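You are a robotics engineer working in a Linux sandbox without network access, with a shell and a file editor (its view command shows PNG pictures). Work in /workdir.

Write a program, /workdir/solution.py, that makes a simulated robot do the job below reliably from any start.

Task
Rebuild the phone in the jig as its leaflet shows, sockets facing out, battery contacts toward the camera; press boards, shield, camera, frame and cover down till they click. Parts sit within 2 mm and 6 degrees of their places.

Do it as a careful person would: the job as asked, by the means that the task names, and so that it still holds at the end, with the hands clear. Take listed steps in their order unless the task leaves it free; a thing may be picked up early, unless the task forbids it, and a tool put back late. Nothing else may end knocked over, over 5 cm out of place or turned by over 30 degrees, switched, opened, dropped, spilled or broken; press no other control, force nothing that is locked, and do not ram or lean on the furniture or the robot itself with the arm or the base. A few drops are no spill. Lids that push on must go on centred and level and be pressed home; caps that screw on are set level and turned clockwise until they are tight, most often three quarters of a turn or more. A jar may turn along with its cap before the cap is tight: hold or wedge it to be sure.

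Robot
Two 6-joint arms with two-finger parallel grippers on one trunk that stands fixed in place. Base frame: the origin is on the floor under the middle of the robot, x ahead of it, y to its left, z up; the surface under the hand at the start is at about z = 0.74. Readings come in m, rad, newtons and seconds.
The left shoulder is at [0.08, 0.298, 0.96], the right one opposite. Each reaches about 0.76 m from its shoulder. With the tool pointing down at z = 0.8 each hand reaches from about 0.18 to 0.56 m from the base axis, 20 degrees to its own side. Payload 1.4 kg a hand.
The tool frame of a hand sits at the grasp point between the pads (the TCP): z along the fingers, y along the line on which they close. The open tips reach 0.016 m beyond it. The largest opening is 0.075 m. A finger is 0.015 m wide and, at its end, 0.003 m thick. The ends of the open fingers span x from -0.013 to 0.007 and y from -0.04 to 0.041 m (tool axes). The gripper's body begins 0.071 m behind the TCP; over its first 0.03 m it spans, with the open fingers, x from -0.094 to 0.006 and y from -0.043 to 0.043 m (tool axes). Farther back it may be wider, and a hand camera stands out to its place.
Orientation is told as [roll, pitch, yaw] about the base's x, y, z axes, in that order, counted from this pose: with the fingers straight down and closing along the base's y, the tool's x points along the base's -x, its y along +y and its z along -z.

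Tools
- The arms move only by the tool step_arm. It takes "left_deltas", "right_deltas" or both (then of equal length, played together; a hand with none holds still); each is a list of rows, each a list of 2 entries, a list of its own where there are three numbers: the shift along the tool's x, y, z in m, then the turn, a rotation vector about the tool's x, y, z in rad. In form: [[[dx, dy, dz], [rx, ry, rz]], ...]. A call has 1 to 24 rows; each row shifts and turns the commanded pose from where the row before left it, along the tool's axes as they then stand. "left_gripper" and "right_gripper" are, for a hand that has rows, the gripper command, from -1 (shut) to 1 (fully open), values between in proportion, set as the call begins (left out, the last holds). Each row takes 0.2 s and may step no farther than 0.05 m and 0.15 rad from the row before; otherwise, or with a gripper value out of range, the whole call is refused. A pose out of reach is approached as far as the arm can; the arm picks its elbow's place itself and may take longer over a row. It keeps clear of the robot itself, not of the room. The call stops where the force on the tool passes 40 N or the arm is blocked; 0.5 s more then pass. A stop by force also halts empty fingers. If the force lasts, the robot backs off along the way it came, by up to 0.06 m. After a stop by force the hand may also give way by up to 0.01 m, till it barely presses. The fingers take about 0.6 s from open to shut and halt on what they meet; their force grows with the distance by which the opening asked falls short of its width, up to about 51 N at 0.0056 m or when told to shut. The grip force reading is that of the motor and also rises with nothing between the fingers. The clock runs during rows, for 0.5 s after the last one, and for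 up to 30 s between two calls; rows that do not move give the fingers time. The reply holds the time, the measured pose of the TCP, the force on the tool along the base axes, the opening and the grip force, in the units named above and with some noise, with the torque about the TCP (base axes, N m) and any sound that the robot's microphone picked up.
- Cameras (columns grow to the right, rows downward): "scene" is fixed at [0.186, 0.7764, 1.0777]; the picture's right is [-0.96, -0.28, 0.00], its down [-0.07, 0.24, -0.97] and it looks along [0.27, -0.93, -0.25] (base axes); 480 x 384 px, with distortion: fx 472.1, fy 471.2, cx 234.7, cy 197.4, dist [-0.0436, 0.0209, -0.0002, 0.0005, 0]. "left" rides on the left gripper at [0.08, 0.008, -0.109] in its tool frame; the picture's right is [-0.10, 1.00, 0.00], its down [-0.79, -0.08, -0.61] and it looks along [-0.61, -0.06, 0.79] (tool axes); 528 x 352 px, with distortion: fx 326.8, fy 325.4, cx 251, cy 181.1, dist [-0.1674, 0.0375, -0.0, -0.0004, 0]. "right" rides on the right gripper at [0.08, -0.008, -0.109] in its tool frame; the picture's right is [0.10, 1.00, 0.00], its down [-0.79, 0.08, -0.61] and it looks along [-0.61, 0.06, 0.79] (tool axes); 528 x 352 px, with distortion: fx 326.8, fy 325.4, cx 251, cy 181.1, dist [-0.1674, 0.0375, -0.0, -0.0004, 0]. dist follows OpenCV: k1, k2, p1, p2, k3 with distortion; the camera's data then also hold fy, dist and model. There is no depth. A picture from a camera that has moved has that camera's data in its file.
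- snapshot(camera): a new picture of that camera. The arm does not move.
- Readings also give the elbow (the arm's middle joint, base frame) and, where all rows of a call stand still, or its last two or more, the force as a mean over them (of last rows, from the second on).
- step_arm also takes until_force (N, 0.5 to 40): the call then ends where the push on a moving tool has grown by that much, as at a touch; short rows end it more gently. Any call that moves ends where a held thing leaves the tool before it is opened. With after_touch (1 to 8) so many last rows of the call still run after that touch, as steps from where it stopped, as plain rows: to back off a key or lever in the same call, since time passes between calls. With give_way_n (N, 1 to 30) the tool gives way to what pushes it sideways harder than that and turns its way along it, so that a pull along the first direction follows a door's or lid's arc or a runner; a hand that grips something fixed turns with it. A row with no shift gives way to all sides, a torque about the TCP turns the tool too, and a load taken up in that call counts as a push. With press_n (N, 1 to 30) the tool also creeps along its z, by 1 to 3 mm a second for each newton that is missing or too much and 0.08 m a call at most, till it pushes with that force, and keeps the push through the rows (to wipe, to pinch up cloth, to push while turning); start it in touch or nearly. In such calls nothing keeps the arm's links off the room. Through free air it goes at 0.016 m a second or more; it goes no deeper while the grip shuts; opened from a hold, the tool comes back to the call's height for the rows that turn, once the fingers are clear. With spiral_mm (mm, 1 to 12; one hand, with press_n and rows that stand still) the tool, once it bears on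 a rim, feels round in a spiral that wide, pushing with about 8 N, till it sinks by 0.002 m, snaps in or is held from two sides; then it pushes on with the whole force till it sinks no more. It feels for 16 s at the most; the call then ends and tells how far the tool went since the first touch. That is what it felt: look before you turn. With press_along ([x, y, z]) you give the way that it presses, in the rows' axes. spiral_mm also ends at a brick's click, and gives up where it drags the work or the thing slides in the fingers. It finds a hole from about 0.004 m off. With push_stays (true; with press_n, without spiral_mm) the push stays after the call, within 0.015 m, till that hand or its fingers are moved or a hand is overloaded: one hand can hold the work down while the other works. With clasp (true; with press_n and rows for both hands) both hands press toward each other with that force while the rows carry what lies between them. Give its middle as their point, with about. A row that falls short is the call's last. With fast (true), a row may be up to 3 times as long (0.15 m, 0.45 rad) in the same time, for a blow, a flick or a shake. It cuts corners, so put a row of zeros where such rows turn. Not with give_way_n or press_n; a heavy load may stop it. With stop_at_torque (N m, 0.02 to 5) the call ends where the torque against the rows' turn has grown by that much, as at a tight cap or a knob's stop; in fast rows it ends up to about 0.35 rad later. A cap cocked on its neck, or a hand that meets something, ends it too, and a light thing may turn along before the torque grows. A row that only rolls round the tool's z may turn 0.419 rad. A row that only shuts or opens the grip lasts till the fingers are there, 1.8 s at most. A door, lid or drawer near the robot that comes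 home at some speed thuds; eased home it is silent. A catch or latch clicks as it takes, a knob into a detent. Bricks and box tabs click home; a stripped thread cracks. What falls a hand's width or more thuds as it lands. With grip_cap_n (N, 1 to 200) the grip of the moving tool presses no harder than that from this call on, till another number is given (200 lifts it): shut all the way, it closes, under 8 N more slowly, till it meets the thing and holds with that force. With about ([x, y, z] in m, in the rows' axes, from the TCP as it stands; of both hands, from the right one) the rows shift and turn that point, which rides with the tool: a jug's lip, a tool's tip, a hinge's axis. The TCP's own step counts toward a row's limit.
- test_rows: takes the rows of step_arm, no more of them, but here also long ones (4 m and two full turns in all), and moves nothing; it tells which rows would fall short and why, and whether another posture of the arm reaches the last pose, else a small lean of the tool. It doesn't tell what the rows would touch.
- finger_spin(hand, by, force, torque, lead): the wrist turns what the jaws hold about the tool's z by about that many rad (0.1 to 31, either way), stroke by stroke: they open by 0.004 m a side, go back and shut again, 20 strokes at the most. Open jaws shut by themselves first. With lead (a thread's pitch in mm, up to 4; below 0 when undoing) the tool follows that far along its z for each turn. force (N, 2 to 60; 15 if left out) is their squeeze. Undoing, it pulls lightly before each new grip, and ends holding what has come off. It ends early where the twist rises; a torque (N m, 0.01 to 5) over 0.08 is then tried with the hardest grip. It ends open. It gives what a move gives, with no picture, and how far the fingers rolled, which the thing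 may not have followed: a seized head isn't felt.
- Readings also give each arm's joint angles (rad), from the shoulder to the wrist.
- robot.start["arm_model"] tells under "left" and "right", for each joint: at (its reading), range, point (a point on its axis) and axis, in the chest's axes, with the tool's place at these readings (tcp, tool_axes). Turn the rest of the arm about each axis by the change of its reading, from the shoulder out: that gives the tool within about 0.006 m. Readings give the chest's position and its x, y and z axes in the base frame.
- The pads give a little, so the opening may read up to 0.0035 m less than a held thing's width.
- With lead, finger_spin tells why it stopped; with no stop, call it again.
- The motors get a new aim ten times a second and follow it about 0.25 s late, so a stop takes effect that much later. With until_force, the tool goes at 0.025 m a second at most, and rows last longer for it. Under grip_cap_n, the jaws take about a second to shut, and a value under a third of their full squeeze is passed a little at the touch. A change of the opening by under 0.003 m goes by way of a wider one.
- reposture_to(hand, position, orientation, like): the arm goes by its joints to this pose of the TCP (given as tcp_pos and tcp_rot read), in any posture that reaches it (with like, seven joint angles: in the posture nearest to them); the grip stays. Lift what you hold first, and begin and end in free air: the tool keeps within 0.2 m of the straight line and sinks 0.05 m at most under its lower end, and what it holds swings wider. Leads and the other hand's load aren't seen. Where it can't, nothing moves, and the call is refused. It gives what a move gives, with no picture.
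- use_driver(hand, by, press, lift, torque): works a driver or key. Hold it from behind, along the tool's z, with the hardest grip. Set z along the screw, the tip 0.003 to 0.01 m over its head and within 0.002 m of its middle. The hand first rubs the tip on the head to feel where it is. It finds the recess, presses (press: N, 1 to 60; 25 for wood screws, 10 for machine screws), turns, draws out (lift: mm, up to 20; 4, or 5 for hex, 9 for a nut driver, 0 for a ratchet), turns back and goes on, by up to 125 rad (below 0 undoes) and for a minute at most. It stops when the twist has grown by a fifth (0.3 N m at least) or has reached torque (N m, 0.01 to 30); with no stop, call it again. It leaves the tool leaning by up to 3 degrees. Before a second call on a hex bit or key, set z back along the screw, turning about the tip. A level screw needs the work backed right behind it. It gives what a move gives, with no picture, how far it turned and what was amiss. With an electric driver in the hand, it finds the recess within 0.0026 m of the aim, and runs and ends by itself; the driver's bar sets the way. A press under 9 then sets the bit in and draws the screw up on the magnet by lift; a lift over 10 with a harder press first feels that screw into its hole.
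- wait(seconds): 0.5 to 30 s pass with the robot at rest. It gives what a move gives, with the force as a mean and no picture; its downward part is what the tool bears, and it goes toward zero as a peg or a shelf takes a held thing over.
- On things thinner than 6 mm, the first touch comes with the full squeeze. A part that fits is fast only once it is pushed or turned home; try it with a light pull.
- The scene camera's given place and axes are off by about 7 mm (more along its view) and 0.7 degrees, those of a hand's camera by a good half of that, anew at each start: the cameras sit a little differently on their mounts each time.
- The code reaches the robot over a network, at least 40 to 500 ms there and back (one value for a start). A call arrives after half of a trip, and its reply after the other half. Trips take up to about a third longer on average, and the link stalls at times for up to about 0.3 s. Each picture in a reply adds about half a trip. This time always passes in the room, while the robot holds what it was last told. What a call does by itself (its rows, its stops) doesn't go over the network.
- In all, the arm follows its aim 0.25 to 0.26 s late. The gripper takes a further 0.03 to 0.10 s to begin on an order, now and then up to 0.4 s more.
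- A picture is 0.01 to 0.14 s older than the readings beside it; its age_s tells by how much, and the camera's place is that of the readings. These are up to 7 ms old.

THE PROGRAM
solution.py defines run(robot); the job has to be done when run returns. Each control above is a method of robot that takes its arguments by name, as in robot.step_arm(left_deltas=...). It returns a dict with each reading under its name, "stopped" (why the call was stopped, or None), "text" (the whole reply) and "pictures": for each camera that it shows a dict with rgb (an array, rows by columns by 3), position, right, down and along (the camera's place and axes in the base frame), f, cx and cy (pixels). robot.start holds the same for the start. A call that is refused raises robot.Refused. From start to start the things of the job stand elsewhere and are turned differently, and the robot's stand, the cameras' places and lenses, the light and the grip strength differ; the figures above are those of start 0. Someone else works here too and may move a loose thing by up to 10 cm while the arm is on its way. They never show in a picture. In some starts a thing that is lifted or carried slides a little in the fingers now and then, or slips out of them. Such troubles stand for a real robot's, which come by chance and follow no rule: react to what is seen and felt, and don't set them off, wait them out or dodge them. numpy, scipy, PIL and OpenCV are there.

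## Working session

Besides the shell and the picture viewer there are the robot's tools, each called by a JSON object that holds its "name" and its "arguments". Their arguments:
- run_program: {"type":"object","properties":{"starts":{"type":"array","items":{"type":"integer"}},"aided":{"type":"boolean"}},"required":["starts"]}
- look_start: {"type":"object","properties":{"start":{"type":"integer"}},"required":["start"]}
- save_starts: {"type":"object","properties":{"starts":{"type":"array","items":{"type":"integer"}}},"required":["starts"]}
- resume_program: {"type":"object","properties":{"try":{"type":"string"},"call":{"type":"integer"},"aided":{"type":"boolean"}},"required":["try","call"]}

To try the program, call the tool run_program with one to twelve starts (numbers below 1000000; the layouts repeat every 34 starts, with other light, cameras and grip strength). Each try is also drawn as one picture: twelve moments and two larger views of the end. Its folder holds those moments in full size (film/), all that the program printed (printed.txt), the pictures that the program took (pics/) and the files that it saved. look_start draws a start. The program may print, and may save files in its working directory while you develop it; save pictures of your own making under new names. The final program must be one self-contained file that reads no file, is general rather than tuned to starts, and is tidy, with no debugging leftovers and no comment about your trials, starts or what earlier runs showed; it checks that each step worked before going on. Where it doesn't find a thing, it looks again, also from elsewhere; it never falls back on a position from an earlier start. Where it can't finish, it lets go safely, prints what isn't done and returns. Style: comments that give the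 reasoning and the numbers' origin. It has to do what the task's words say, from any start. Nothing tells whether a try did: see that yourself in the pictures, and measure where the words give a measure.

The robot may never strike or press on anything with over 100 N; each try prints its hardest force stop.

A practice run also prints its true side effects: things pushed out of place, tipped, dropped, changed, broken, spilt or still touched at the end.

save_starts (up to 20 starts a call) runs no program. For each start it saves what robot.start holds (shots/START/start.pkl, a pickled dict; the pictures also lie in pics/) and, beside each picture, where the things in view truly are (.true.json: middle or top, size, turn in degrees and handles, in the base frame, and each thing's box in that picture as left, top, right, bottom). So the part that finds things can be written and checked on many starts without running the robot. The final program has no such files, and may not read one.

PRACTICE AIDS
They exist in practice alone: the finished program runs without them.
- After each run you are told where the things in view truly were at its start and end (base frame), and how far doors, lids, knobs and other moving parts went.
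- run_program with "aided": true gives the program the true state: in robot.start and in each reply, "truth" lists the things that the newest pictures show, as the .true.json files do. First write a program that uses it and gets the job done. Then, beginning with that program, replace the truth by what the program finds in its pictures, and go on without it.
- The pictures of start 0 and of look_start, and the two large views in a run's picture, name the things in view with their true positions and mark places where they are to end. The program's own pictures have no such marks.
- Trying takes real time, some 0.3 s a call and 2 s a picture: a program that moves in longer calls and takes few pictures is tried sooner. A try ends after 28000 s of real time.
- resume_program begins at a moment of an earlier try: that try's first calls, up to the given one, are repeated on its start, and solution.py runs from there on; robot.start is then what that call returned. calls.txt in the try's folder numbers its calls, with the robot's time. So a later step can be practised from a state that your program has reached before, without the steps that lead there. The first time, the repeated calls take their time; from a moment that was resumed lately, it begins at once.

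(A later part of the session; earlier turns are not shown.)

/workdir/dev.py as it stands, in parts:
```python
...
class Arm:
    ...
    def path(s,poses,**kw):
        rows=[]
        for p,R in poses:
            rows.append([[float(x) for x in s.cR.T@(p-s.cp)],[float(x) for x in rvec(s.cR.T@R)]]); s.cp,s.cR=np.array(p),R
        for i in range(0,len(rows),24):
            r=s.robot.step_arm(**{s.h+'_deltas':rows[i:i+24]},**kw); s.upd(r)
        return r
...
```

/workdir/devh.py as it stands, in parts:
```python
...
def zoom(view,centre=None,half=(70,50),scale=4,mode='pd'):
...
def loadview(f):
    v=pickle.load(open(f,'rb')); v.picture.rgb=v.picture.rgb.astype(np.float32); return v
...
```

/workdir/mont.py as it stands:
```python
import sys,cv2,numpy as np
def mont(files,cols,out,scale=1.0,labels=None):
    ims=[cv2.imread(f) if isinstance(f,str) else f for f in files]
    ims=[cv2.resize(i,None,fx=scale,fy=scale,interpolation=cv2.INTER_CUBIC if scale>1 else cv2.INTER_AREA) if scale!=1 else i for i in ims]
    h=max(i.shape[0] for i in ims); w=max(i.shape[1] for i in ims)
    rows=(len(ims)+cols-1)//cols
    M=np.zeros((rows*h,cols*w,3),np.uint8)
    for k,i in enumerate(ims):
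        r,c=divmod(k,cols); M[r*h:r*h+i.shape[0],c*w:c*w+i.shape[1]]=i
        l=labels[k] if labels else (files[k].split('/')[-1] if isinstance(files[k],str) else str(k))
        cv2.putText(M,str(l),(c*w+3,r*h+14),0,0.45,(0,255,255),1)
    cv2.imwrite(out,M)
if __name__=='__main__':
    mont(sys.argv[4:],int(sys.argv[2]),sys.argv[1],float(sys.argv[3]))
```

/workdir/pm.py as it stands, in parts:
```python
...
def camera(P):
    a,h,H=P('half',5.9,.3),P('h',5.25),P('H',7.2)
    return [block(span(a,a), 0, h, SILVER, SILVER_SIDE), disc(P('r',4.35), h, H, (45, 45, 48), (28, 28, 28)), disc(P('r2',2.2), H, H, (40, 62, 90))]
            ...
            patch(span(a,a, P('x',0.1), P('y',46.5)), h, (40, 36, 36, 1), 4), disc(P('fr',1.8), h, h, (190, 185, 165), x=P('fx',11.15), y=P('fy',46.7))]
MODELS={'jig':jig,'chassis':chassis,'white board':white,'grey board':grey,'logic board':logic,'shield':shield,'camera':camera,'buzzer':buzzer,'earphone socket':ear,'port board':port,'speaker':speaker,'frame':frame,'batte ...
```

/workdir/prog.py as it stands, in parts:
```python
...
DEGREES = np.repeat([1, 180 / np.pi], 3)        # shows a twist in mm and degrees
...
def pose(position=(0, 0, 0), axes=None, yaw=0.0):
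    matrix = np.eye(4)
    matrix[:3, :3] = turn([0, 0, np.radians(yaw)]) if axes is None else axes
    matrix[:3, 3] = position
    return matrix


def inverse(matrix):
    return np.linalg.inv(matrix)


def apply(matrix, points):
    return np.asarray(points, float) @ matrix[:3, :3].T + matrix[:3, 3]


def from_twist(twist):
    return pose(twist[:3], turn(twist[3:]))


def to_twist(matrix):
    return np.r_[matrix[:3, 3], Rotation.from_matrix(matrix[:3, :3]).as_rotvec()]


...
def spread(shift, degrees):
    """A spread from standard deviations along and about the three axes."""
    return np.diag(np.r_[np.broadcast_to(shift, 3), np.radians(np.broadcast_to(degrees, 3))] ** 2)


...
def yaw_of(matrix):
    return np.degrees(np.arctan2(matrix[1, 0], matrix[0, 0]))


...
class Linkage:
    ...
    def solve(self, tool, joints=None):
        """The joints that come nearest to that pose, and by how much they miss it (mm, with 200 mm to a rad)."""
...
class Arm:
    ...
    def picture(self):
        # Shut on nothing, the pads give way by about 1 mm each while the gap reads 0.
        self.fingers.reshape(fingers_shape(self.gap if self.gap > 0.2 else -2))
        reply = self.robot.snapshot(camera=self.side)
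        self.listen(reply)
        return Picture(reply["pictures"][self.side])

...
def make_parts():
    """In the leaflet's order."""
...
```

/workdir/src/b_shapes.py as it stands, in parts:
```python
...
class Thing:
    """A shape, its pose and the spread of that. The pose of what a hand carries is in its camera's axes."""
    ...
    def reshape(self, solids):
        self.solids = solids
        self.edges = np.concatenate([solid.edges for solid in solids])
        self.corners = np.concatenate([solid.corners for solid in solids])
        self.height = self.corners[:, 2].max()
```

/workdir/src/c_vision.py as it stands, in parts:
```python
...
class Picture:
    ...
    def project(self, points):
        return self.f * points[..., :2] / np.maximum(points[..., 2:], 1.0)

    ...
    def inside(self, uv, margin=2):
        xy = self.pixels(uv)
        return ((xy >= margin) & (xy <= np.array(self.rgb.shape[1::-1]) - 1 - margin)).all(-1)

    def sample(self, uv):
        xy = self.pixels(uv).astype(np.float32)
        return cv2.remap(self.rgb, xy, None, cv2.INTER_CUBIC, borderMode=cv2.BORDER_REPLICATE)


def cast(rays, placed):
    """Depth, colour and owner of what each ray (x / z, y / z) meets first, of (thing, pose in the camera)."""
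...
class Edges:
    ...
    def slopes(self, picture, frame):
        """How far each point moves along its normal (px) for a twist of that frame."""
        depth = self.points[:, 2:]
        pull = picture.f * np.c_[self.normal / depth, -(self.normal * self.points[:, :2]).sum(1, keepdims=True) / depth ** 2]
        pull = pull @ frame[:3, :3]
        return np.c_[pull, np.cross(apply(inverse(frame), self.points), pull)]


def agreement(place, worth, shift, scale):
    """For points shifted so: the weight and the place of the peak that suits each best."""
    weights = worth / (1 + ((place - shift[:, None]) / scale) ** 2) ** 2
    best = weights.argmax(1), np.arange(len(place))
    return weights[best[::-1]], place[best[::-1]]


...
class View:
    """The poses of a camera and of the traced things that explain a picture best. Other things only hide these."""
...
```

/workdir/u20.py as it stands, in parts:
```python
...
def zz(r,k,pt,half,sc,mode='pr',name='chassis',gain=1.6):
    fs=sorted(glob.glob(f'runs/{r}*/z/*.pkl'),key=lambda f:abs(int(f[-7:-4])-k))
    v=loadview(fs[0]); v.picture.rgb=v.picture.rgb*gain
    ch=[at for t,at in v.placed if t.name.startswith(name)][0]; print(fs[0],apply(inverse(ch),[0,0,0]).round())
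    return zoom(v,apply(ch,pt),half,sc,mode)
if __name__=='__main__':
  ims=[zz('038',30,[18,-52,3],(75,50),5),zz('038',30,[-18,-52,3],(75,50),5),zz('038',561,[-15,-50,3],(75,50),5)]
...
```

```bash
cd /workdir; cat > ba2.py <<'E'
import sys,glob,json,os
from devh import *
from pm import MODELS
PARTS={p.name:p for p in make_parts()}; ORDER=list(PARTS)
val=json.load(open('par2.json')) if os.path.exists('par2.json') else {}; init={}; sig={}; used=set()
def PP(pre):
    def P(n,v,s=0.7):
        k=pre+'.'+n
        if s==0: return v
        init[k]=v; sig[k]=s; used.add(k); return val.setdefault(k,v)
    return P
def seat(name,run):
    p=PARTS[name]; P=PP('seat.'+name); C=lambda k: (used.add(k),val[k])[1]
    z={'logic board':lambda:C('chassis.bed_z')+P('dz',0,0.1),'shield':lambda:C('chassis.bed_z')+C('logic board.t')+P('dz',0,0.4),'frame':lambda:P('z',2.0),'cover':lambda:P('z',6.4),'buzzer':lambda:P('z',4)}.get(name,lambda:C('chassis.floor')+P('dz',0,0.3))()
    O=PP('run.'+run+name); t=5 if name=='buzzer' else 0.2
    return pose([P('x',p.seat[0,3],0.5),P('y',p.seat[1,3],0.5),z])@from_twist(np.array([O('x',0,.2),O('y',0,.2),O('z',0,.05),O('a',0,t),O('b',0,t),O('c',0,.6)])/DEGREES)
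def build(deriv=False):
    T={};D={}
    for n,f in MODELS.items():
        used.clear(); T[n]=Thing(n,f(PP(n))); D[n]={}
        for k in sorted(used) if deriv else []:
            val[k]+=0.002; e=np.concatenate([s.edges for s in f(PP(n))]); val[k]-=0.002
            if e.shape==T[n].edges.shape: D[n][k]=(e-T[n].edges)/0.002
    return T,D
def dseat(name,run):
    used.clear(); s=seat(name,run); D={}
    for k in sorted(used):
        val[k]+=0.01; D[k]=to_twist(inverse(s)@seat(name,run))/0.01; val[k]-=0.01
    return s,D
class E2(Edges):
    def strew(s,picture,thing,at,index):
        ends = apply(at, thing.edges); ok=np.flatnonzero(ends[:, :, 2].min(1) > 10); ends=ends[ok]
        line = np.diff(picture.project(ends), axis=1)[:, 0]
        length = np.linalg.norm(line, axis=1)
        count = np.where(length < 0.8, 0, np.maximum(1, np.round(length / s.SPACING))).astype(int)
        which = np.repeat(np.arange(len(ends)), count)
        share = (np.arange(len(which)) - np.repeat(np.cumsum(count) - count, count) + 0.5) / count[which]
        start, end = ends[which, 0], ends[which, 1]
        along = share * start[:, 2] / (share * start[:, 2] + (1 - share) * end[:, 2])
        pts=start + along[:, None] * (end - start)
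        for p,w,a in zip(pts,ok[which],along): s.tag[p.tobytes()]=(w,a)
        return np.c_[pts, line[which] / length[which, None],np.minimum(1, length[which] / count[which] / s.SPACING), np.full(len(which), index)]
    def __init__(s,*a):
        s.tag={}; super().__init__(*a); t=np.array([s.tag[p.tobytes()] for p in s.points]).reshape(-1,2); s.edge=t[:,0].astype(int); s.along=t[:,1]
def load(runs=('025','030','033','034','037','038')):
    V=[]
    for r in runs:
        last={}
        for f in sorted(glob.glob(f'runs/{r}*/z/*.pkl')):
            v=loadview(f); names=[t.name for t in v.traced]; base=names[0]
            key=tuple(names); c=inverse(v.poses[0])@v.camera
            n,prev=last.get(key,(0,None))
            if prev is not None and np.linalg.norm(prev[:3,3]-c[:3,3])<(3 if n<6 else 15): continue
            last[key]=(n+1,c)
            it=[];built=[]
            for t,at in zip(v.traced,v.poses):
                if t.name=='fingers': fingers=(t,at); continue
                if t.name==base: it.append([t.name,at,at,False,np.zeros(6)+1e-4]); B=at
                elif t.carried: it.append([t.name,at,at,True,np.array([1,1,1,2,2,2.])])
                elif t.name=='chassis':
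                    it.append([t.name,at,B,False,np.array([.9,.9,.08,.15,.15,.6])]); ns=len(t.solids)
                elif base=='jig': it.append([t.name,at,at,False,np.array([.7,.7,.7,3,3,3])])
                else:
                    m=pose([*at[:2,3],B[2,3]+PARTS[t.name].home[2,3]],yaw=yaw_of(at)); it.append([t.name,at,m,False,np.array([.7,.7,.1,.2,.2,1.5])])
            if base=='jig':
                cur=min([ORDER.index(x) for x in names if x in ORDER],default=None)
                if cur is None: continue
                extra=ns-(2+16+16+16+2+2+4+1-2)
                k=0; tot=0
                ch=[t for t in v.traced if t.name=='chassis'][0]
                if r in('025','034','038'): built=ORDER[:cur]
                else: continue
            v.picture.rgb=v.picture.rgb.astype(np.uint8)
            V.append(dict(f=f,run=r,P=v.picture,cam=v.camera,cam0=v.camera,piv=pose((v.camera@fingers[1])[:3,3]),it=it,built=built,fingers=fingers))
    return V
def placed(v,T,seats):
    room=inverse(v['cam']); pl=[];gi=[]
    for g,(n,at,m,car,sd) in enumerate(v['it']):
        pl.append((T[n],at if car else room@at)); gi.append(g)
        if n=='chassis':
            for b in v['built']: pl.append((T[b],room@at@seats[b,v['run']][0])); gi.append(g)
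    return pl,gi
def pic(v):
    P=copy.copy(v['P']); P.rgb=P.rgb.astype(np.float32); return P
def lin(v,T,D,seats,idx,R):
    pl,gi=placed(v,T,seats); P=pic(v); E=E2(P,pl+[v['fingers']],len(pl),R); n=len(E.place)
    if n<10: return None
    Jv=np.zeros((n,6+6*len(v['it']))); Jp={}; room=inverse(v['cam'])
    def add(k,m,x): Jp.setdefault(k,np.zeros(n))[m]+=x
    for b,(t,at) in enumerate(pl):
        m=E.owner==b; g=gi[b]; nm,gat,_,car,_=v['it'][g]
        if not m.any(): continue
        Jv[m,6+6*g:12+6*g]=E.slopes(P,gat if car else room@gat)[m]
        if not car: Jv[m,:6]=-E.slopes(P,room@v['piv'])[m]
        sl=E.slopes(P,at)[m]; a=E.along[m,None]
        for k,d in D[t.name].items():
            x=((d[E.edge[m],0]*(1-a)+d[E.edge[m],1]*a)*sl[:,:3]).sum(1)
            if np.abs(x).max()>1e-6: add(k,m,x)
        if t.name!=nm:
            for k,d in seats[t.name,v['run']][1].items(): add(k,m,sl@d)
    W=np.concatenate([np.array([4,4,4,1.5,1.5,1.5])/DEGREES]+[x[4]/DEGREES for x in v['it']])**-2.
    e=np.concatenate([to_twist(inverse(v['piv'])@v['cam']@inverse(v['cam0'])@v['piv'])]+[to_twist(inverse(x[2])@x[1]) for x in v['it']])
    ks=list(Jp)
    return dict(E=E,Jv=Jv,Jp=np.array([Jp[k] for k in ks]).reshape(len(ks),n).T,ix=np.array([idx[k] for k in ks],int),W=W,e=e,x=np.zeros(len(W)),pl=pl)
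def refit(v,T,seats):
    things=[]
    for n,at,m,car,sd in v['it']:
        t=copy.copy(T[n]); t.pose,t.carried,t.spread=(m if n=='chassis' else at),car,np.diag((sd/DEGREES)**2)
        if n=='chassis': t.reshape(t.solids+[s.placed(seats[b,v['run']][0]) for b in v['built'] for s in T[b].solids])
        things.append(t)
    f,at=v['fingers']; f.pose=at; P=pic(v)
    ray=v['piv'][:3,3]-v['cam'][:3,3]; ray/=np.linalg.norm(ray)
    best=max((View(P,pose(ray*d)@v['cam'],v['piv'][:3,3],spread(1.5,0.6),things,[f]) for d in (-2.5,0,2.5)),key=lambda w:w.merit)
    v['cam']=best.camera
    for x,at in zip(v['it'],best.poses): x[1]=at
def bundle(V,R,free=True):
    T,D=build(free); seats={(b,v['run']):None for v in V for b in v['built']}; seats={k:dseat(*k) for k in seats}
    keys=list(sig); idx={k:i for i,k in enumerate(keys)}; data=[lin(v,T,D,seats,idx,R) for v in V]
    Wp=np.array([sig[k] for k in keys])**-2.*(1 if free else 1e8); ep=np.array([val[k]-init[k] for k in keys])*free; xp=np.zeros(len(keys)); F=0.25
    for s in np.linspace(R*0.5,0.7,6):
        H=np.diag(Wp); b=-Wp*ep; keep=[]
        for d in data:
            if d is None: continue
            E=d['E']; w,pk=agreement(E.place,E.worth,d['Jv']@d['x']+d['Jp']@xp[d['ix']],s); d['w']=w; w=F*w/s**2
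            A=(d['Jv'].T*w)@d['Jv']+np.diag(d['W']); Bm=(d['Jv'].T*w)@d['Jp']; a=(d['Jv'].T*w)@pk-d['W']*d['e']; Ai=np.linalg.inv(A)
            H[np.ix_(d['ix'],d['ix'])]+=(d['Jp'].T*w)@d['Jp']-Bm.T@Ai@Bm; b[d['ix']]+=(d['Jp'].T*w)@pk-Bm.T@Ai@a; keep.append((d,Ai,Bm,a))
        xp=np.linalg.solve(H,b)
        for d,Ai,Bm,a in keep: d['x']=Ai@(a-Bm@xp[d['ix']])
    for k,x in zip(keys,xp): val[k]+=float(np.clip(x,-0.7,0.7))
    st={}
    for v,d in zip(V,data):
        if d is None: continue
        v['cam']=v['piv']@from_twist(d['x'][:6])@inverse(v['piv'])@v['cam']
        for g,x in enumerate(v['it']): x[1]=x[1]@from_twist(d['x'][6+6*g:12+6*g])
        v['q']=d['w'].sum()/d['E'].weight.sum()
        for b,(t,at) in enumerate(d['pl']):
            m=d['E'].owner==b; st[t.name]=st.get(t.name,0)+np.array([d['w'][m].sum(),d['E'].weight[m].sum()])
    print(R,' '.join(f'{k[:4]} {x[0]/x[1]:.2f}' for k,x in st.items()),flush=True)
    return dict(zip(keys,np.sqrt(np.diag(np.linalg.inv(H))))),T,seats
def show(sd):
    for n in list(MODELS)+['seat','run']:
        print(n.upper(),' '.join(f"{k[len(n)+1:]}={val[k]:.2f}"+(f"({val[k]-init[k]:+.1f})" if abs(val[k]-init[k])>0.25 else '')+('?' if sd[k]>0.15 else '') for k in sig if k.startswith(n+'.') and (n!='run' or abs(val[k])>0.25)))
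if __name__=='__main__':
    V=pickle.load(open('V2.pkl','rb')) if os.path.exists('V2.pkl') else load(); print(len(V))
    for step in sys.argv[1:]:
        if step=='r':
            T,_=build(); seats={k:dseat(*k) for k in {(b,v['run']) for v in V for b in v['built']}}
            for v in V: refit(v,T,seats)
        else: sd,T,seats=bundle(V,float(step))
    show(sd); json.dump(val,open('par2.json','w')); pickle.dump(V,open('V2.pkl','wb'))
E
time python3 ba2.py 5 4 4 3 3
```

```text
309
5.0 whit 0.59 logi 0.58 shie 0.64 came 0.52 buzz 0.63 earp 0.65 port 0.52 spea 0.78 jig 0.49 chas 0.59 grey 0.54 fram 0.69 batt 0.74 cove 0.69
4.0 whit 0.60 logi 0.61 shie 0.68 came 0.55 buzz 0.66 earp 0.67 port 0.56 spea 0.77 jig 0.50 chas 0.62 grey 0.55 fram 0.55 batt 0.75 cove 0.72
4.0 whit 0.60 logi 0.61 shie 0.67 came 0.55 buzz 0.67 earp 0.68 port 0.57 spea 0.77 jig 0.50 chas 0.63 grey 0.55 fram 0.57 batt 0.74 cove 0.72
3.0 whit 0.61 logi 0.61 shie 0.68 came 0.55 buzz 0.68 earp 0.68 port 0.58 spea 0.77 jig 0.51 chas 0.63 grey 0.56 fram 0.57 batt 0.75 cove 0.71
3.0 whit 0.61 logi 0.61 shie 0.67 came 0.55 buzz 0.68 earp 0.68 port 0.58 spea 0.77 jig 0.51 chas 0.62 grey 0.55 fram 0.57 batt 0.75 cove 0.71
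JIG base_h=-16.88 bed_z=-0.14 lip=1.10(-0.7) bx=32.18(+0.3) by0=47.65(-0.8) by1=61.78 w=3.38(+0.3) hx=41.72 hy=79.94 r=5.47 px=22.00? sx=36.09 sy=74.24 sz=-15.31 sr=3.07
CHASSIS floor=2.84 pw=0.97 ph1=0.59 ph2=1.87(+0.3) ear_y=47.06(+0.6) ear_x=-17.76(-0.5) cam_y=47.10(+1.2) cam_x=-0.09 port_y=-47.38(+0.6) port_x=-10.48 spk_x=14.18 cam_h=7.47 buz_r=7.36(+0.5) port_hy=7.61 ear_hx=6.13(+0.3) ear_hy=8.86(+0.5) buz_x=17.33(+0.3) buz_y=47.59(+1.1) port_hx=13.60 spk_hx=10.10 bay_hx=21.22 bay_hy=24.28 bay_x=-4.47 bay_y=-15.19(+0.3) hx=27.04(-0.6) hy=57.66 r=6.35(-0.4) ow=0.63(-0.7) bed_z=4.66 bed_x=24.38 bed_y0=11.77(+0.8) gold_z=0.10? gold_w=1.00? wall=4.53(-0.8) bed_y1=35.38(-0.6)? bed_x0=18.98(+0.5) bed_y2=-18.79(-0.8) plate_in=0.97 lab_hx=15.64 lab_hy=12.63 lab_x=-4.45 lab_y=-14.66(+0.4) g_ear=1.90? g_cam=2.45? g_port=4.85? g_spk=3.45?
WHITE BOARD h=5.61 half=84.57 r=5.50 p0hx=2.94 p0hy=4.19(-0.3) top14=13.45(-0.6) p1hx=3.35 p1hy=3.19 p2hx=5.84 p2hy=3.71(-0.3) p3hx=6.41(+0.3) p3hy=3.88(-0.7) top12=13.02(+1.0) p4hx=3.89 p4hy=3.74 p5hx=8.50(+0.3) p5hy=3.56(-0.3) p6hx=16.86 p6hy=7.11(-1.2) p6x=-46.03 p6y=54.44(+0.4) p7hx=1.91 p7hy=5.71 p7x=-24.52 p7y=29.21(+0.4)
GREY BOARD h=5.56(+0.3)? hx=84.76 hy=99.75? r=5.81? phx=14.93 phy=12.04?
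LOGIC BOARD hx=24.72 hy=27.25 y0=1.97 t=0.47(-0.5) fy=14.88(+0.3) fx=-11.06 fh=2.29(-0.3) fhx=8.38 fhy=6.05(-0.5) fw=0.64(-0.4) x0=18.57 chx=8.00 chy=7.34(+0.4) cx=13.26(+0.3) cy=15.03(+0.4) ch=2.75(-0.8)
SHIELD h=2.66 hx=10.26 hy=8.38 dx=3.52 dy=-4.26
CAMERA half=5.89 h=5.24 H=7.11 r=4.31 r2=2.16
BUZZER h=4.45 r=5.33 r2=3.60
EARPHONE SOCKET h=4.66 hx=4.36 hy=6.89 a=3.32 b=1.73 x=-0.30 y=-3.11(+0.3)
PORT BOARD t=1.10 hx=12.01 hy=6.24 sa=4.32 sb=3.61(+0.6) sx=0.53 sy=-3.00 sh=4.03(-0.3) ca=4.38 cb=2.58 cx=0.44 cy=3.54 ch=3.89 ga=1.80 gb=1.83 gx=-8.62(+0.3) gy=0.23 gh=2.30(+0.5)
SPEAKER h=4.75 hx=8.28 hy=5.93 a=7.35 b=5.11 c=5.48 d=3.30
FRAME l=-25.26 rr=16.06 n=-39.09 f=8.22? dx=27.74(-0.5) dy=57.75(-0.6) dr=6.76(-0.5)? step=3.63(-0.8) H=7.88(+0.4) deck=0.70 hx=29.76 hy=59.59 r=8.84 ca=6.67 cb=5.77 cx=0.06(+0.4) cy=46.23 s0x=-21.50(+0.4)? s0y=49.59(-0.4)? s1x=-21.50(+0.4)? s1y=14.01(-0.3)? s2x=21.43? s2y=29.84(-0.3)? s3x=21.44 s3y=14.02? s4x=20.40(+0.3) s4y=-42.33 s5x=-0.08(+0.4) s5y=-53.20
BATTERY h=6.02 hx=19.71 hy=22.65 a=18.74 b=-22.20 c=-17.16 d=11.64 e=-2.03 f=6.26 g=-17.13? i=-5.88 j=19.15 k=22.82?
COVER h=4.66(+0.4) a=5.43 hx=29.27 hy=59.51 r=8.76 x=0.02 y=46.93(+0.4)? fr=1.55? fx=11.11? fy=46.89?
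SEAT logic board.dz=0.07 logic board.x=0.02 logic board.y=9.34(+0.3) shield.dz=0.09 shield.x=-11.06 shield.y=24.04(+0.4) camera.dz=0.24 camera.x=0.04 camera.y=46.50(+0.3)? buzzer.z=3.48(-0.5) buzzer.x=17.15 buzzer.y=47.02(+0.5)? earphone socket.dz=0.16? earphone socket.x=-17.62(-0.5)? earphone socket.y=46.74? port board.dz=0.45(+0.4) port board.x=-10.51 port board.y=-47.98? speaker.dz=0.06? speaker.x=14.07 speaker.y=-47.73(+0.3)? frame.z=1.80 frame.x=0.09 frame.y=-0.05? battery.dz=0.02? battery.x=-4.44? battery.y=-15.63?
RUN 025buzzer.a=-3.20(-3.2)? 025buzzer.b=3.50(+3.5)? 025port board.c=0.34(+0.3)? 034buzzer.a=1.92(+1.9)? 034buzzer.b=-3.22(-3.2)? 034port board.c=0.38(+0.4)? 034frame.c=-0.30(-0.3) 038shield.a=0.37(+0.4) 038buzzer.a=3.50(+3.5)? 038buzzer.b=-0.95(-1.0)? 038port board.c=0.45(+0.4)?
real	1m57.825s
user	1m54.146s
sys	0m2.489s
```

```bash
cd /workdir; cat > bz.py <<'E'
from ba2 import *
from mont import mont
V=pickle.load(open('V2.pkl','rb')); T,_=build(); seats={k:dseat(*k) for k in {(b,v['run']) for v in V for b in v['built']}}
class W: pass
def bz(r,k,pt,half,sc,mode='pdr',name='chassis',gain=1.5):
    v=min((v for v in V if v['run']==r),key=lambda v:abs(int(v['f'][-7:-4])-k))
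    w=W(); w.picture=pic(v); pl,_=placed(v,T,seats); w.placed=pl+[v['fingers']]; w.traced=pl; w.picture.rgb*=gain
    ch=[at for t,at in pl if t.name.startswith(name)][0]; print(v['f'],apply(inverse(ch),[0,0,0]).round(),round(v['q'],2))
    return zoom(w,apply(ch,pt),half,sc,mode)
if __name__=='__main__': mont(eval(sys.argv[1]),int(sys.argv[2]) if len(sys.argv)>2 else 1,'v/m.png',1)
E
python3 bz.py "[bz('038',30,[15,-52,3],(75,50),3.5),bz('038',162,[5,10,3],(75,50),3.5),bz('034',34,[0,35,3],(50,35),5.25),bz('034',26,[0,0,3],(105,70),2.5)]"
```

```text
runs/038_start47/z/030.pkl [   2. -120.   32.] 0.46
runs/038_start47/z/156.pkl [  4. -97.  43.] 0.66
runs/034_start35/z/034.pkl [-81. -87. 126.] 0.59
runs/034_start35/z/026.pkl [   5. -104.   71.] 0.69
```

View /workdir/v/m.png

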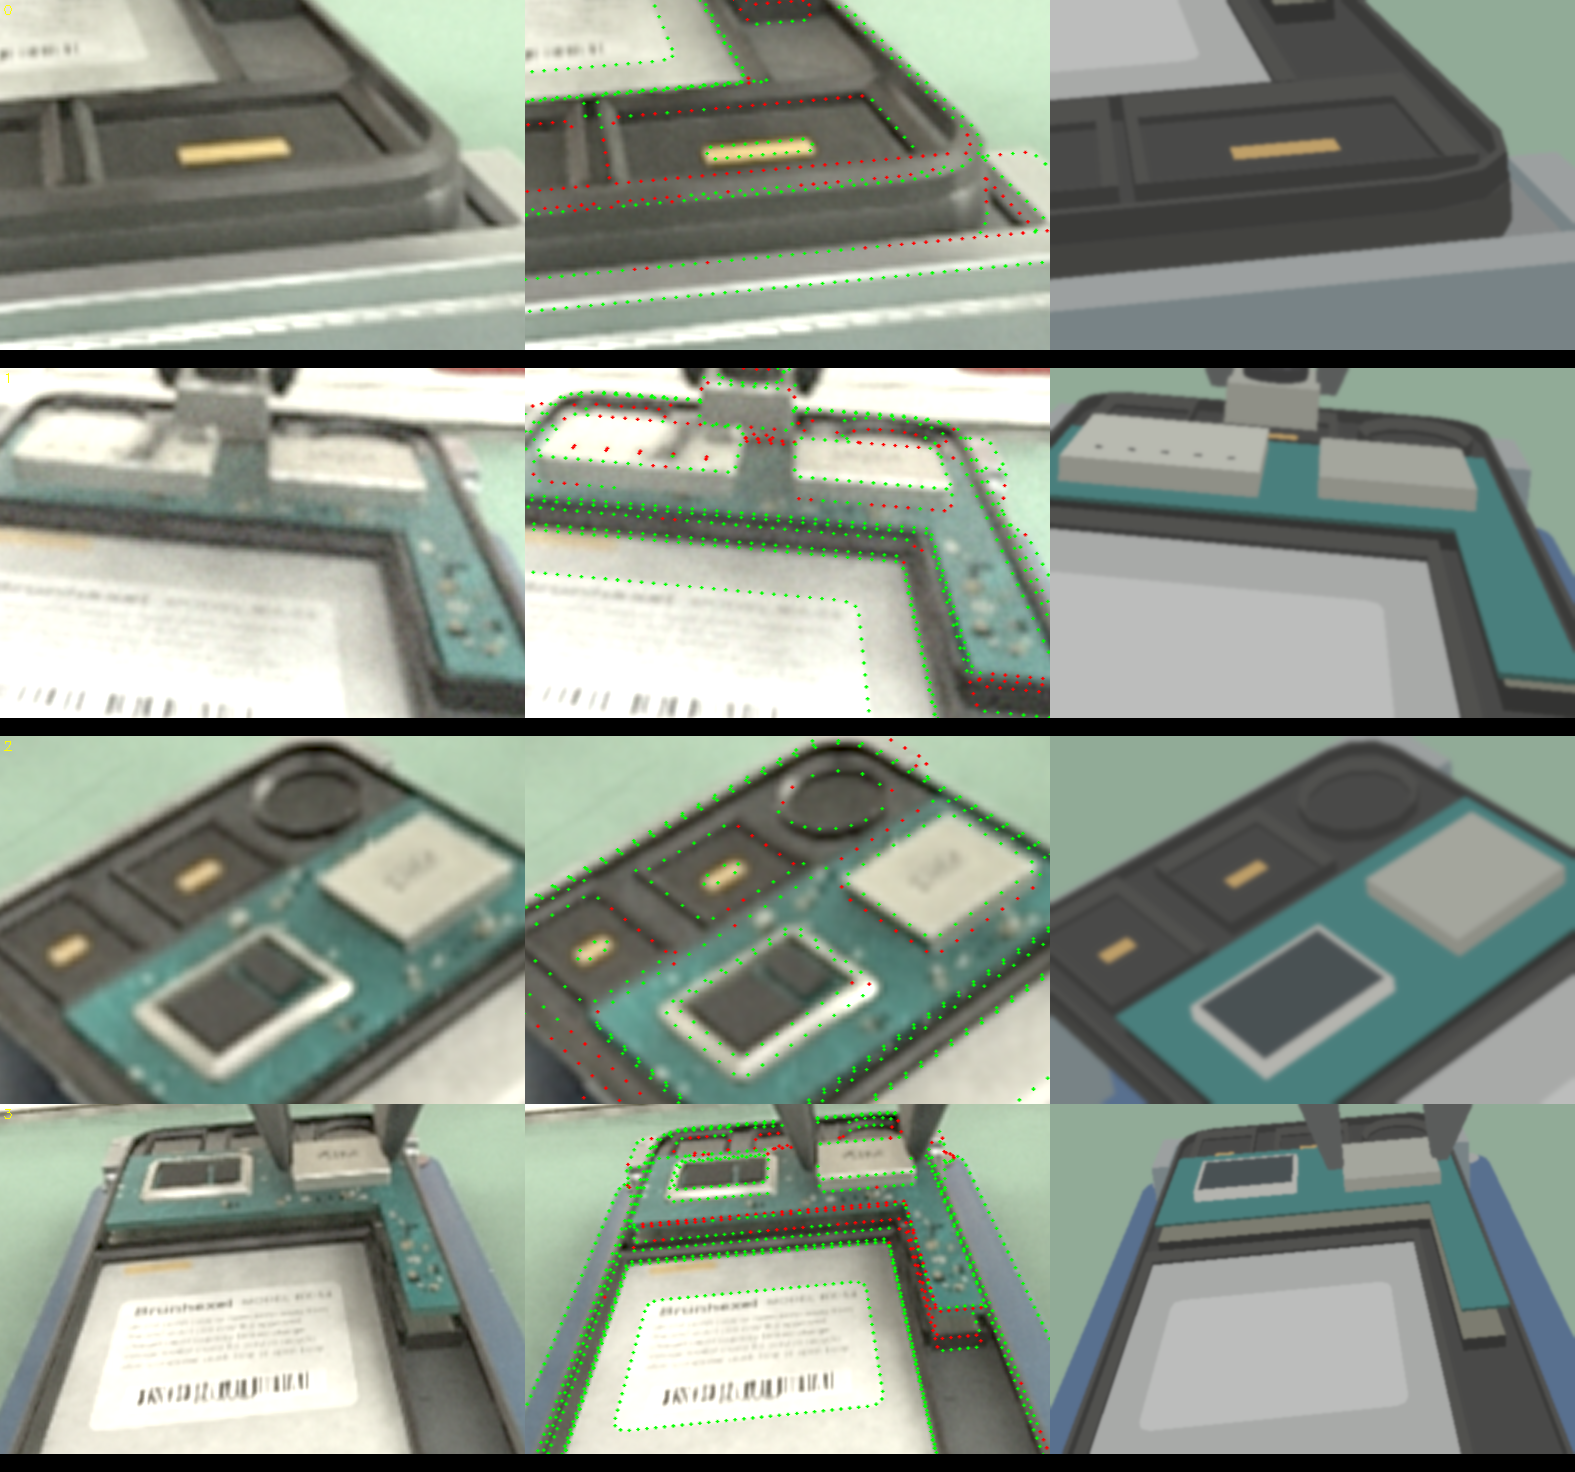

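```bash
cd /workdir; cat > bc.py <<'E'
from ba2 import *
V=pickle.load(open('V2.pkl','rb')); T,D=build(True); seats={k:dseat(*k) for k in {(b,v['run']) for v in V for b in v['built']}}
print([ (k,np.abs(d).max()) for k,d in D['chassis'].items() if 'g' in k.split('.')[1]])
ids={}; TT={}
for n,t in T.items():
    u=copy.copy(t); ss=[]
    for i,s in enumerate(t.solids):
        s=copy.copy(s)
        for a in('top','side'):
            key=(n,a,tuple(int(x) for x in getattr(s,a)),tuple(int(x) for x in s.top),i if n in('logic board','jig','port board') else round(s.level,1)); setattr(s,a,np.array([ids.setdefault(key,len(ids))+1000,0,0,0.]))
        ss.append(s)
    u.solids=ss; TT[n]=u
acc={}
for v in V[::2]:
    P=pic(v); pl,_=placed(v,TT,seats)
    X,Y=np.meshgrid(np.arange(-250,250,1.),np.arange(-170,100,1.)); uv=np.stack([X,Y],-1)
    c=cast(uv/P.f,pl+[v['fingers']])[1][...,0].astype(np.float32); im=P.sample(uv)
    k=np.ones((3,3),np.uint8); ok=(cv2.erode(c,k)==cv2.dilate(c,k))&P.inside(uv)&(c>=1000)
    for i in np.unique(c[ok]):
        m=ok&(c==i)
        if m.sum()>=4: acc.setdefault((int(i)-1000),{}).setdefault(v['run'],[]).append(np.median(im[m],0))
for key,i in ids.items():
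    if i in acc:
        al=np.concatenate([acc[i][r] for r in acc[i]]); l=al.mean(1)
        print(key[0][:6],key[4],key[1],key[2],'->',np.median(al,0).astype(int),'n',len(al),'range',np.percentile(l,[10,90]).astype(int))
E
python3 bc.py
```

```text
[('chassis.g_cam', np.float64(0.9999999999998899)), ('chassis.g_ear', np.float64(1.0000000000012221)), ('chassis.g_port', np.float64(0.9999999999998899)), ('chassis.g_spk', np.float64(0.9999999999994458)), ('chassis.gold_w', np.float64(1.0000000000012221)), ('chassis.gold_z', np.float64(0.9999999999998899))]
jig 0 top (50, 72, 105, 0) -> [51 65 75] n 90 range [53 73]
jig 0 side (32, 50, 70, 0) -> [30 45 50] n 23 range [36 50]
jig 1 side (50, 72, 105, 0) -> [50 55 53] n 4 range [44 55]
jig 2 top (130, 132, 130, 0) -> [121 125 116] n 26 range [ 99 148]
jig 3 top (130, 132, 130, 0) -> [116 114 103] n 21 range [ 93 135]
jig 4 top (130, 132, 130, 0) -> [125 127 118] n 19 range [113 142]
jig 5 top (130, 132, 130, 0) -> [109 109 103] n 19 range [ 87 132]
jig 6 top (95, 98, 98, 0) -> [55 55 51] n 42 range [45 69]
jig 6 side (80, 92, 95, 0) -> [70 79 80] n 44 range [65 86]
jig 7 top (120, 125, 125, 1) -> [93 95 87] n 47 range [ 73 121]
jig 7 side (80, 92, 95, 0) -> [ 91 101 100] n 19 range [ 80 114]
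jig 8 top (120, 125, 125, 1) -> [111 112 103] n 49 range [ 90 126]
jig 9 top (120, 125, 125, 1) -> [114 118 109] n 50 range [ 99 128]
jig 9 side (80, 92, 95, 0) -> [60 60 53] n 1 range [58 58]
jig 10 top (95, 98, 98, 0) -> [63 64 59] n 14 range [53 82]
jig 10 side (80, 92, 95, 0) -> [51 56 56] n 58 range [36 88]
jig 11 top (120, 125, 125, 1) -> [139 137 124] n 27 range [119 152]
jig 12 top (120, 125, 125, 1) -> [129 128 117] n 47 range [103 144]
jig 12 side (80, 92, 95, 0) -> [74 81 73] n 3 range [ 53 114]
jig 13 top (120, 125, 125, 1) -> [125 123 113] n 50 range [106 137]
jig 13 side (80, 92, 95, 0) -> [81 84 80] n 3 range [78 85]
chassi 2.8 top (38, 38, 37, 0) -> [39 38 35] n 65 range [26 46]
chassi 2.8 side (33, 33, 31, 0) -> [22 23 20] n 24 range [16 28]
chassi 4.5 top (44, 44, 42, 0) -> [46 47 41] n 10 range [41 49]
chassi 4.5 side (27, 27, 26, 0) -> [20 20 16] n 43 range [ 5 30]
chassi 4.7 top (44, 44, 42, 0) -> [40 41 36] n 75 range [27 46]
chassi 4.7 side (27, 27, 26, 0) -> [29 30 25] n 47 range [14 38]
chassi 4.7 top (85, 85, 72, 1) -> [36 37 30] n 6 range [16 67]
chassi 4.7 side (22, 22, 21, 0) -> [14 15 12] n 41 range [ 7 18]
chassi 2.9 top (135, 137, 135, 0) -> [132 129 116] n 76 range [ 60 151]
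chassi 2.9 top (160, 162, 160, 0) -> [166 163 149] n 72 range [ 90 187]
chassi 2.9 top (165, 125, 65, 0) -> [151 126  74] n 16 range [ 60 146]
white  5.6 top (165, 165, 162, 0) -> [161 161 146] n 49 range [135 171]
white  5.6 side (95, 98, 92, 0) -> [110 114 100] n 18 range [ 84 128]
white  13.4 top (165, 110, 118, 0) -> [208 140 142] n 37 range [144 186]
white  13.4 side (85, 56, 58, 0) -> [125  82  81] n 48 range [ 61 113]
white  13.0 top (165, 110, 118, 0) -> [215 149 154] n 23 range [142 192]
white  13.0 side (85, 56, 58, 0) -> [110  72  69] n 46 range [ 46 105]
grey b 5.6 top (105, 108, 112, 1) -> [ 95 101 100] n 14 range [ 85 115]
grey b 14.0 top (165, 110, 118, 0) -> [215 151 158] n 2 range [166 184]
grey b 14.0 side (85, 56, 58, 0) -> [135  97  97] n 2 range [ 94 125]
logic  0 top (38, 88, 86, 0) -> [41 64 57] n 80 range [42 71]
logic  1 top (38, 88, 86, 0) -> [44 77 70] n 70 range [55 77]
logic  2 top (130, 132, 122, 1) -> [134 131 113] n 70 range [104 146]
logic  2 side (105, 106, 96, 1) -> [54 59 51] n 67 range [42 70]
logic  3 side (150, 150, 143, 1) -> [141 143 130] n 22 range [ 99 200]
logic  4 top (38, 44, 46, 0) -> [37 38 34] n 23 range [29 41]
shield 2.7 top (155, 157, 145, 1) -> [152 150 129] n 74 range [119 166]
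shield 2.7 side (105, 106, 96, 1) -> [64 70 62] n 76 range [ 47 115]
camera 5.2 top (130, 132, 122, 1) -> [121 120 105] n 47 range [ 88 139]
camera 5.2 side (105, 106, 96, 1) -> [58 59 52] n 64 range [ 38 117]
camera 7.1 top (45, 45, 48, 0) -> [44 43 39] n 39 range [33 53]
camera 7.1 side (28, 28, 28, 0) -> [30 28 22] n 44 range [20 37]
camera 7.1 top (40, 62, 90, 0) -> [51 57 63] n 38 range [48 68]
buzzer 4.5 top (150, 115, 55, 1) -> [134 110  63] n 30 range [ 79 123]
buzzer 4.5 side (110, 90, 42, 1) -> [77 63 30] n 53 range [33 96]
buzzer 4.5 top (42, 43, 42, 0) -> [41 38 29] n 53 range [26 49]
earpho 4.7 top (42, 76, 125, 0) -> [ 55  85 128] n 48 range [ 62 108]
earpho 4.7 side (33, 50, 80, 0) -> [34 51 73] n 48 range [24 75]
earpho 4.7 top (125, 105, 60, 1) -> [131 110  76] n 33 range [ 90 125]
port b 0 top (42, 110, 52, 0) -> [45 89 45] n 46 range [42 75]
port b 0 side (30, 66, 33, 0) -> [46 79 42] n 14 range [49 65]
port b 1 top (130, 132, 122, 1) -> [130 128 111] n 40 range [102 144]
port b 1 side (105, 106, 96, 1) -> [46 59 42] n 42 range [29 78]
port b 2 top (42, 43, 42, 0) -> [35 35 31] n 44 range [20 41]
port b 2 side (22, 22, 21, 0) -> [25 33 24] n 10 range [22 31]
port b 3 top (115, 95, 48, 0) -> [124 103  52] n 35 range [ 67 109]
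port b 3 side (80, 66, 33, 0) -> [69 73 23] n 7 range [43 60]
speake 4.7 top (50, 52, 50, 0) -> [37 37 30] n 32 range [26 57]
speake 4.7 side (34, 36, 34, 0) -> [33 32 27] n 44 range [13 38]
speake 4.8 top (115, 117, 113, 1) -> [138 137 124] n 43 range [ 80 166]
speake 4.8 top (55, 57, 58, 0) -> [52 52 46] n 42 range [36 67]
frame 3.6 top (180, 185, 180, 0) -> [138 147 137] n 35 range [125 153]
frame 3.6 side (180, 185, 180, 0) -> [134 140 127] n 32 range [114 157]
frame 7.2 side (180, 185, 180, 0) -> [139 145 133] n 33 range [128 159]
frame 7.9 top (180, 185, 180, 0) -> [148 156 145] n 35 range [126 170]
frame 7.9 top (70, 55, 58, 1) -> [114 108 100] n 28 range [ 47 135]
frame 7.9 top (70, 72, 70, 0) -> [56 60 53] n 28 range [44 71]
batter 6.0 top (42, 42, 38, 0) -> [41 40 34] n 20 range [29 47]
batter 6.0 side (30, 33, 30, 0) -> [33 35 31] n 16 range [29 38]
batter 6.0 top (135, 140, 40, 0) -> [113 115  39] n 20 range [ 76 121]
batter 6.0 top (140, 112, 60, 0) -> [127 106  62] n 16 range [ 74 120]
cover 4.7 top (140, 45, 45, 0) -> [141  47  44] n 24 range [63 95]
cover 4.7 side (140, 45, 45, 0) -> [101  43  38] n 20 range [47 72]
cover 4.7 top (40, 36, 36, 1) -> [90 91 79] n 17 range [ 53 144]
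```

```bash
cd /workdir; python3 - <<'E'
from ba2 import *
V=pickle.load(open('V2.pkl','rb')); T,D=build(True); seats={k:dseat(*k) for k in {(b,v['run']) for v in V for b in v['built']}}
keys=list(sig); idx={k:i for i,k in enumerate(keys)}
v=[v for v in V if v['f'].endswith('038_start47/z/030.pkl')][0]
d=lin(v,T,D,seats,idx,3); print([keys[i] for i in d['ix']]); E=d['E']; m=E.owner==1
print(len(T['chassis'].edges),np.unique(E.edge[m])[-30:]); g=m&(E.edge>=len(T['chassis'].edges)-16); print(E.worth[g][:5],E.place[g][:5])
E
```

```text
['jig.base_h', 'jig.bed_z', 'jig.bx', 'jig.by0', 'jig.by1', 'jig.hx', 'jig.lip', 'jig.w', 'chassis.bay_hx', 'chassis.bay_hy', 'chassis.bay_x', 'chassis.bay_y', 'chassis.bed_x', 'chassis.bed_x0', 'chassis.bed_y0', 'chassis.bed_y2', 'chassis.bed_z', 'chassis.cam_h', 'chassis.cam_y', 'chassis.ear_hx', 'chassis.ear_hy', 'chassis.ear_x', 'chassis.ear_y', 'chassis.floor', 'chassis.g_port', 'chassis.g_spk', 'chassis.gold_w', 'chassis.gold_z', 'chassis.hx', 'chassis.hy', 'chassis.lab_hx', 'chassis.lab_hy', 'chassis.lab_x', 'chassis.lab_y', 'chassis.ow', 'chassis.ph1', 'chassis.ph2', 'chassis.plate_in', 'chassis.port_hx', 'chassis.port_hy', 'chassis.port_x', 'chassis.port_y', 'chassis.pw', 'chassis.r', 'chassis.spk_hx', 'chassis.spk_x', 'chassis.wall', 'logic board.ch', 'logic board.chx', 'logic board.chy', 'logic board.cx', 'logic board.cy', 'logic board.fh', 'logic board.fhx', 'logic board.fhy', 'logic board.fw', 'logic board.fx', 'logic board.fy', 'logic board.hx', 'logic board.hy', 'logic board.t', 'logic board.x0', 'logic board.y0']
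1028 [ 978  985  986  987  989  990  995  996  997  999 1000 1001 1002 1003 1004 1005 1006 1007 1008 1009 1010 1011 1020 1021 1022 1023 1024 1025 1026 1027]
[[1. 0. 0.]
 [1. 0. 0.]
 [1. 0. 0.]
 [1. 0. 0.]
 [1. 0. 0.]] [[0.3  0.   0.  ]
 [0.36 0.   0.  ]
 [0.4  0.   0.  ]
 [0.41 0.   0.  ]
 [0.42 0.   0.  ]]
```

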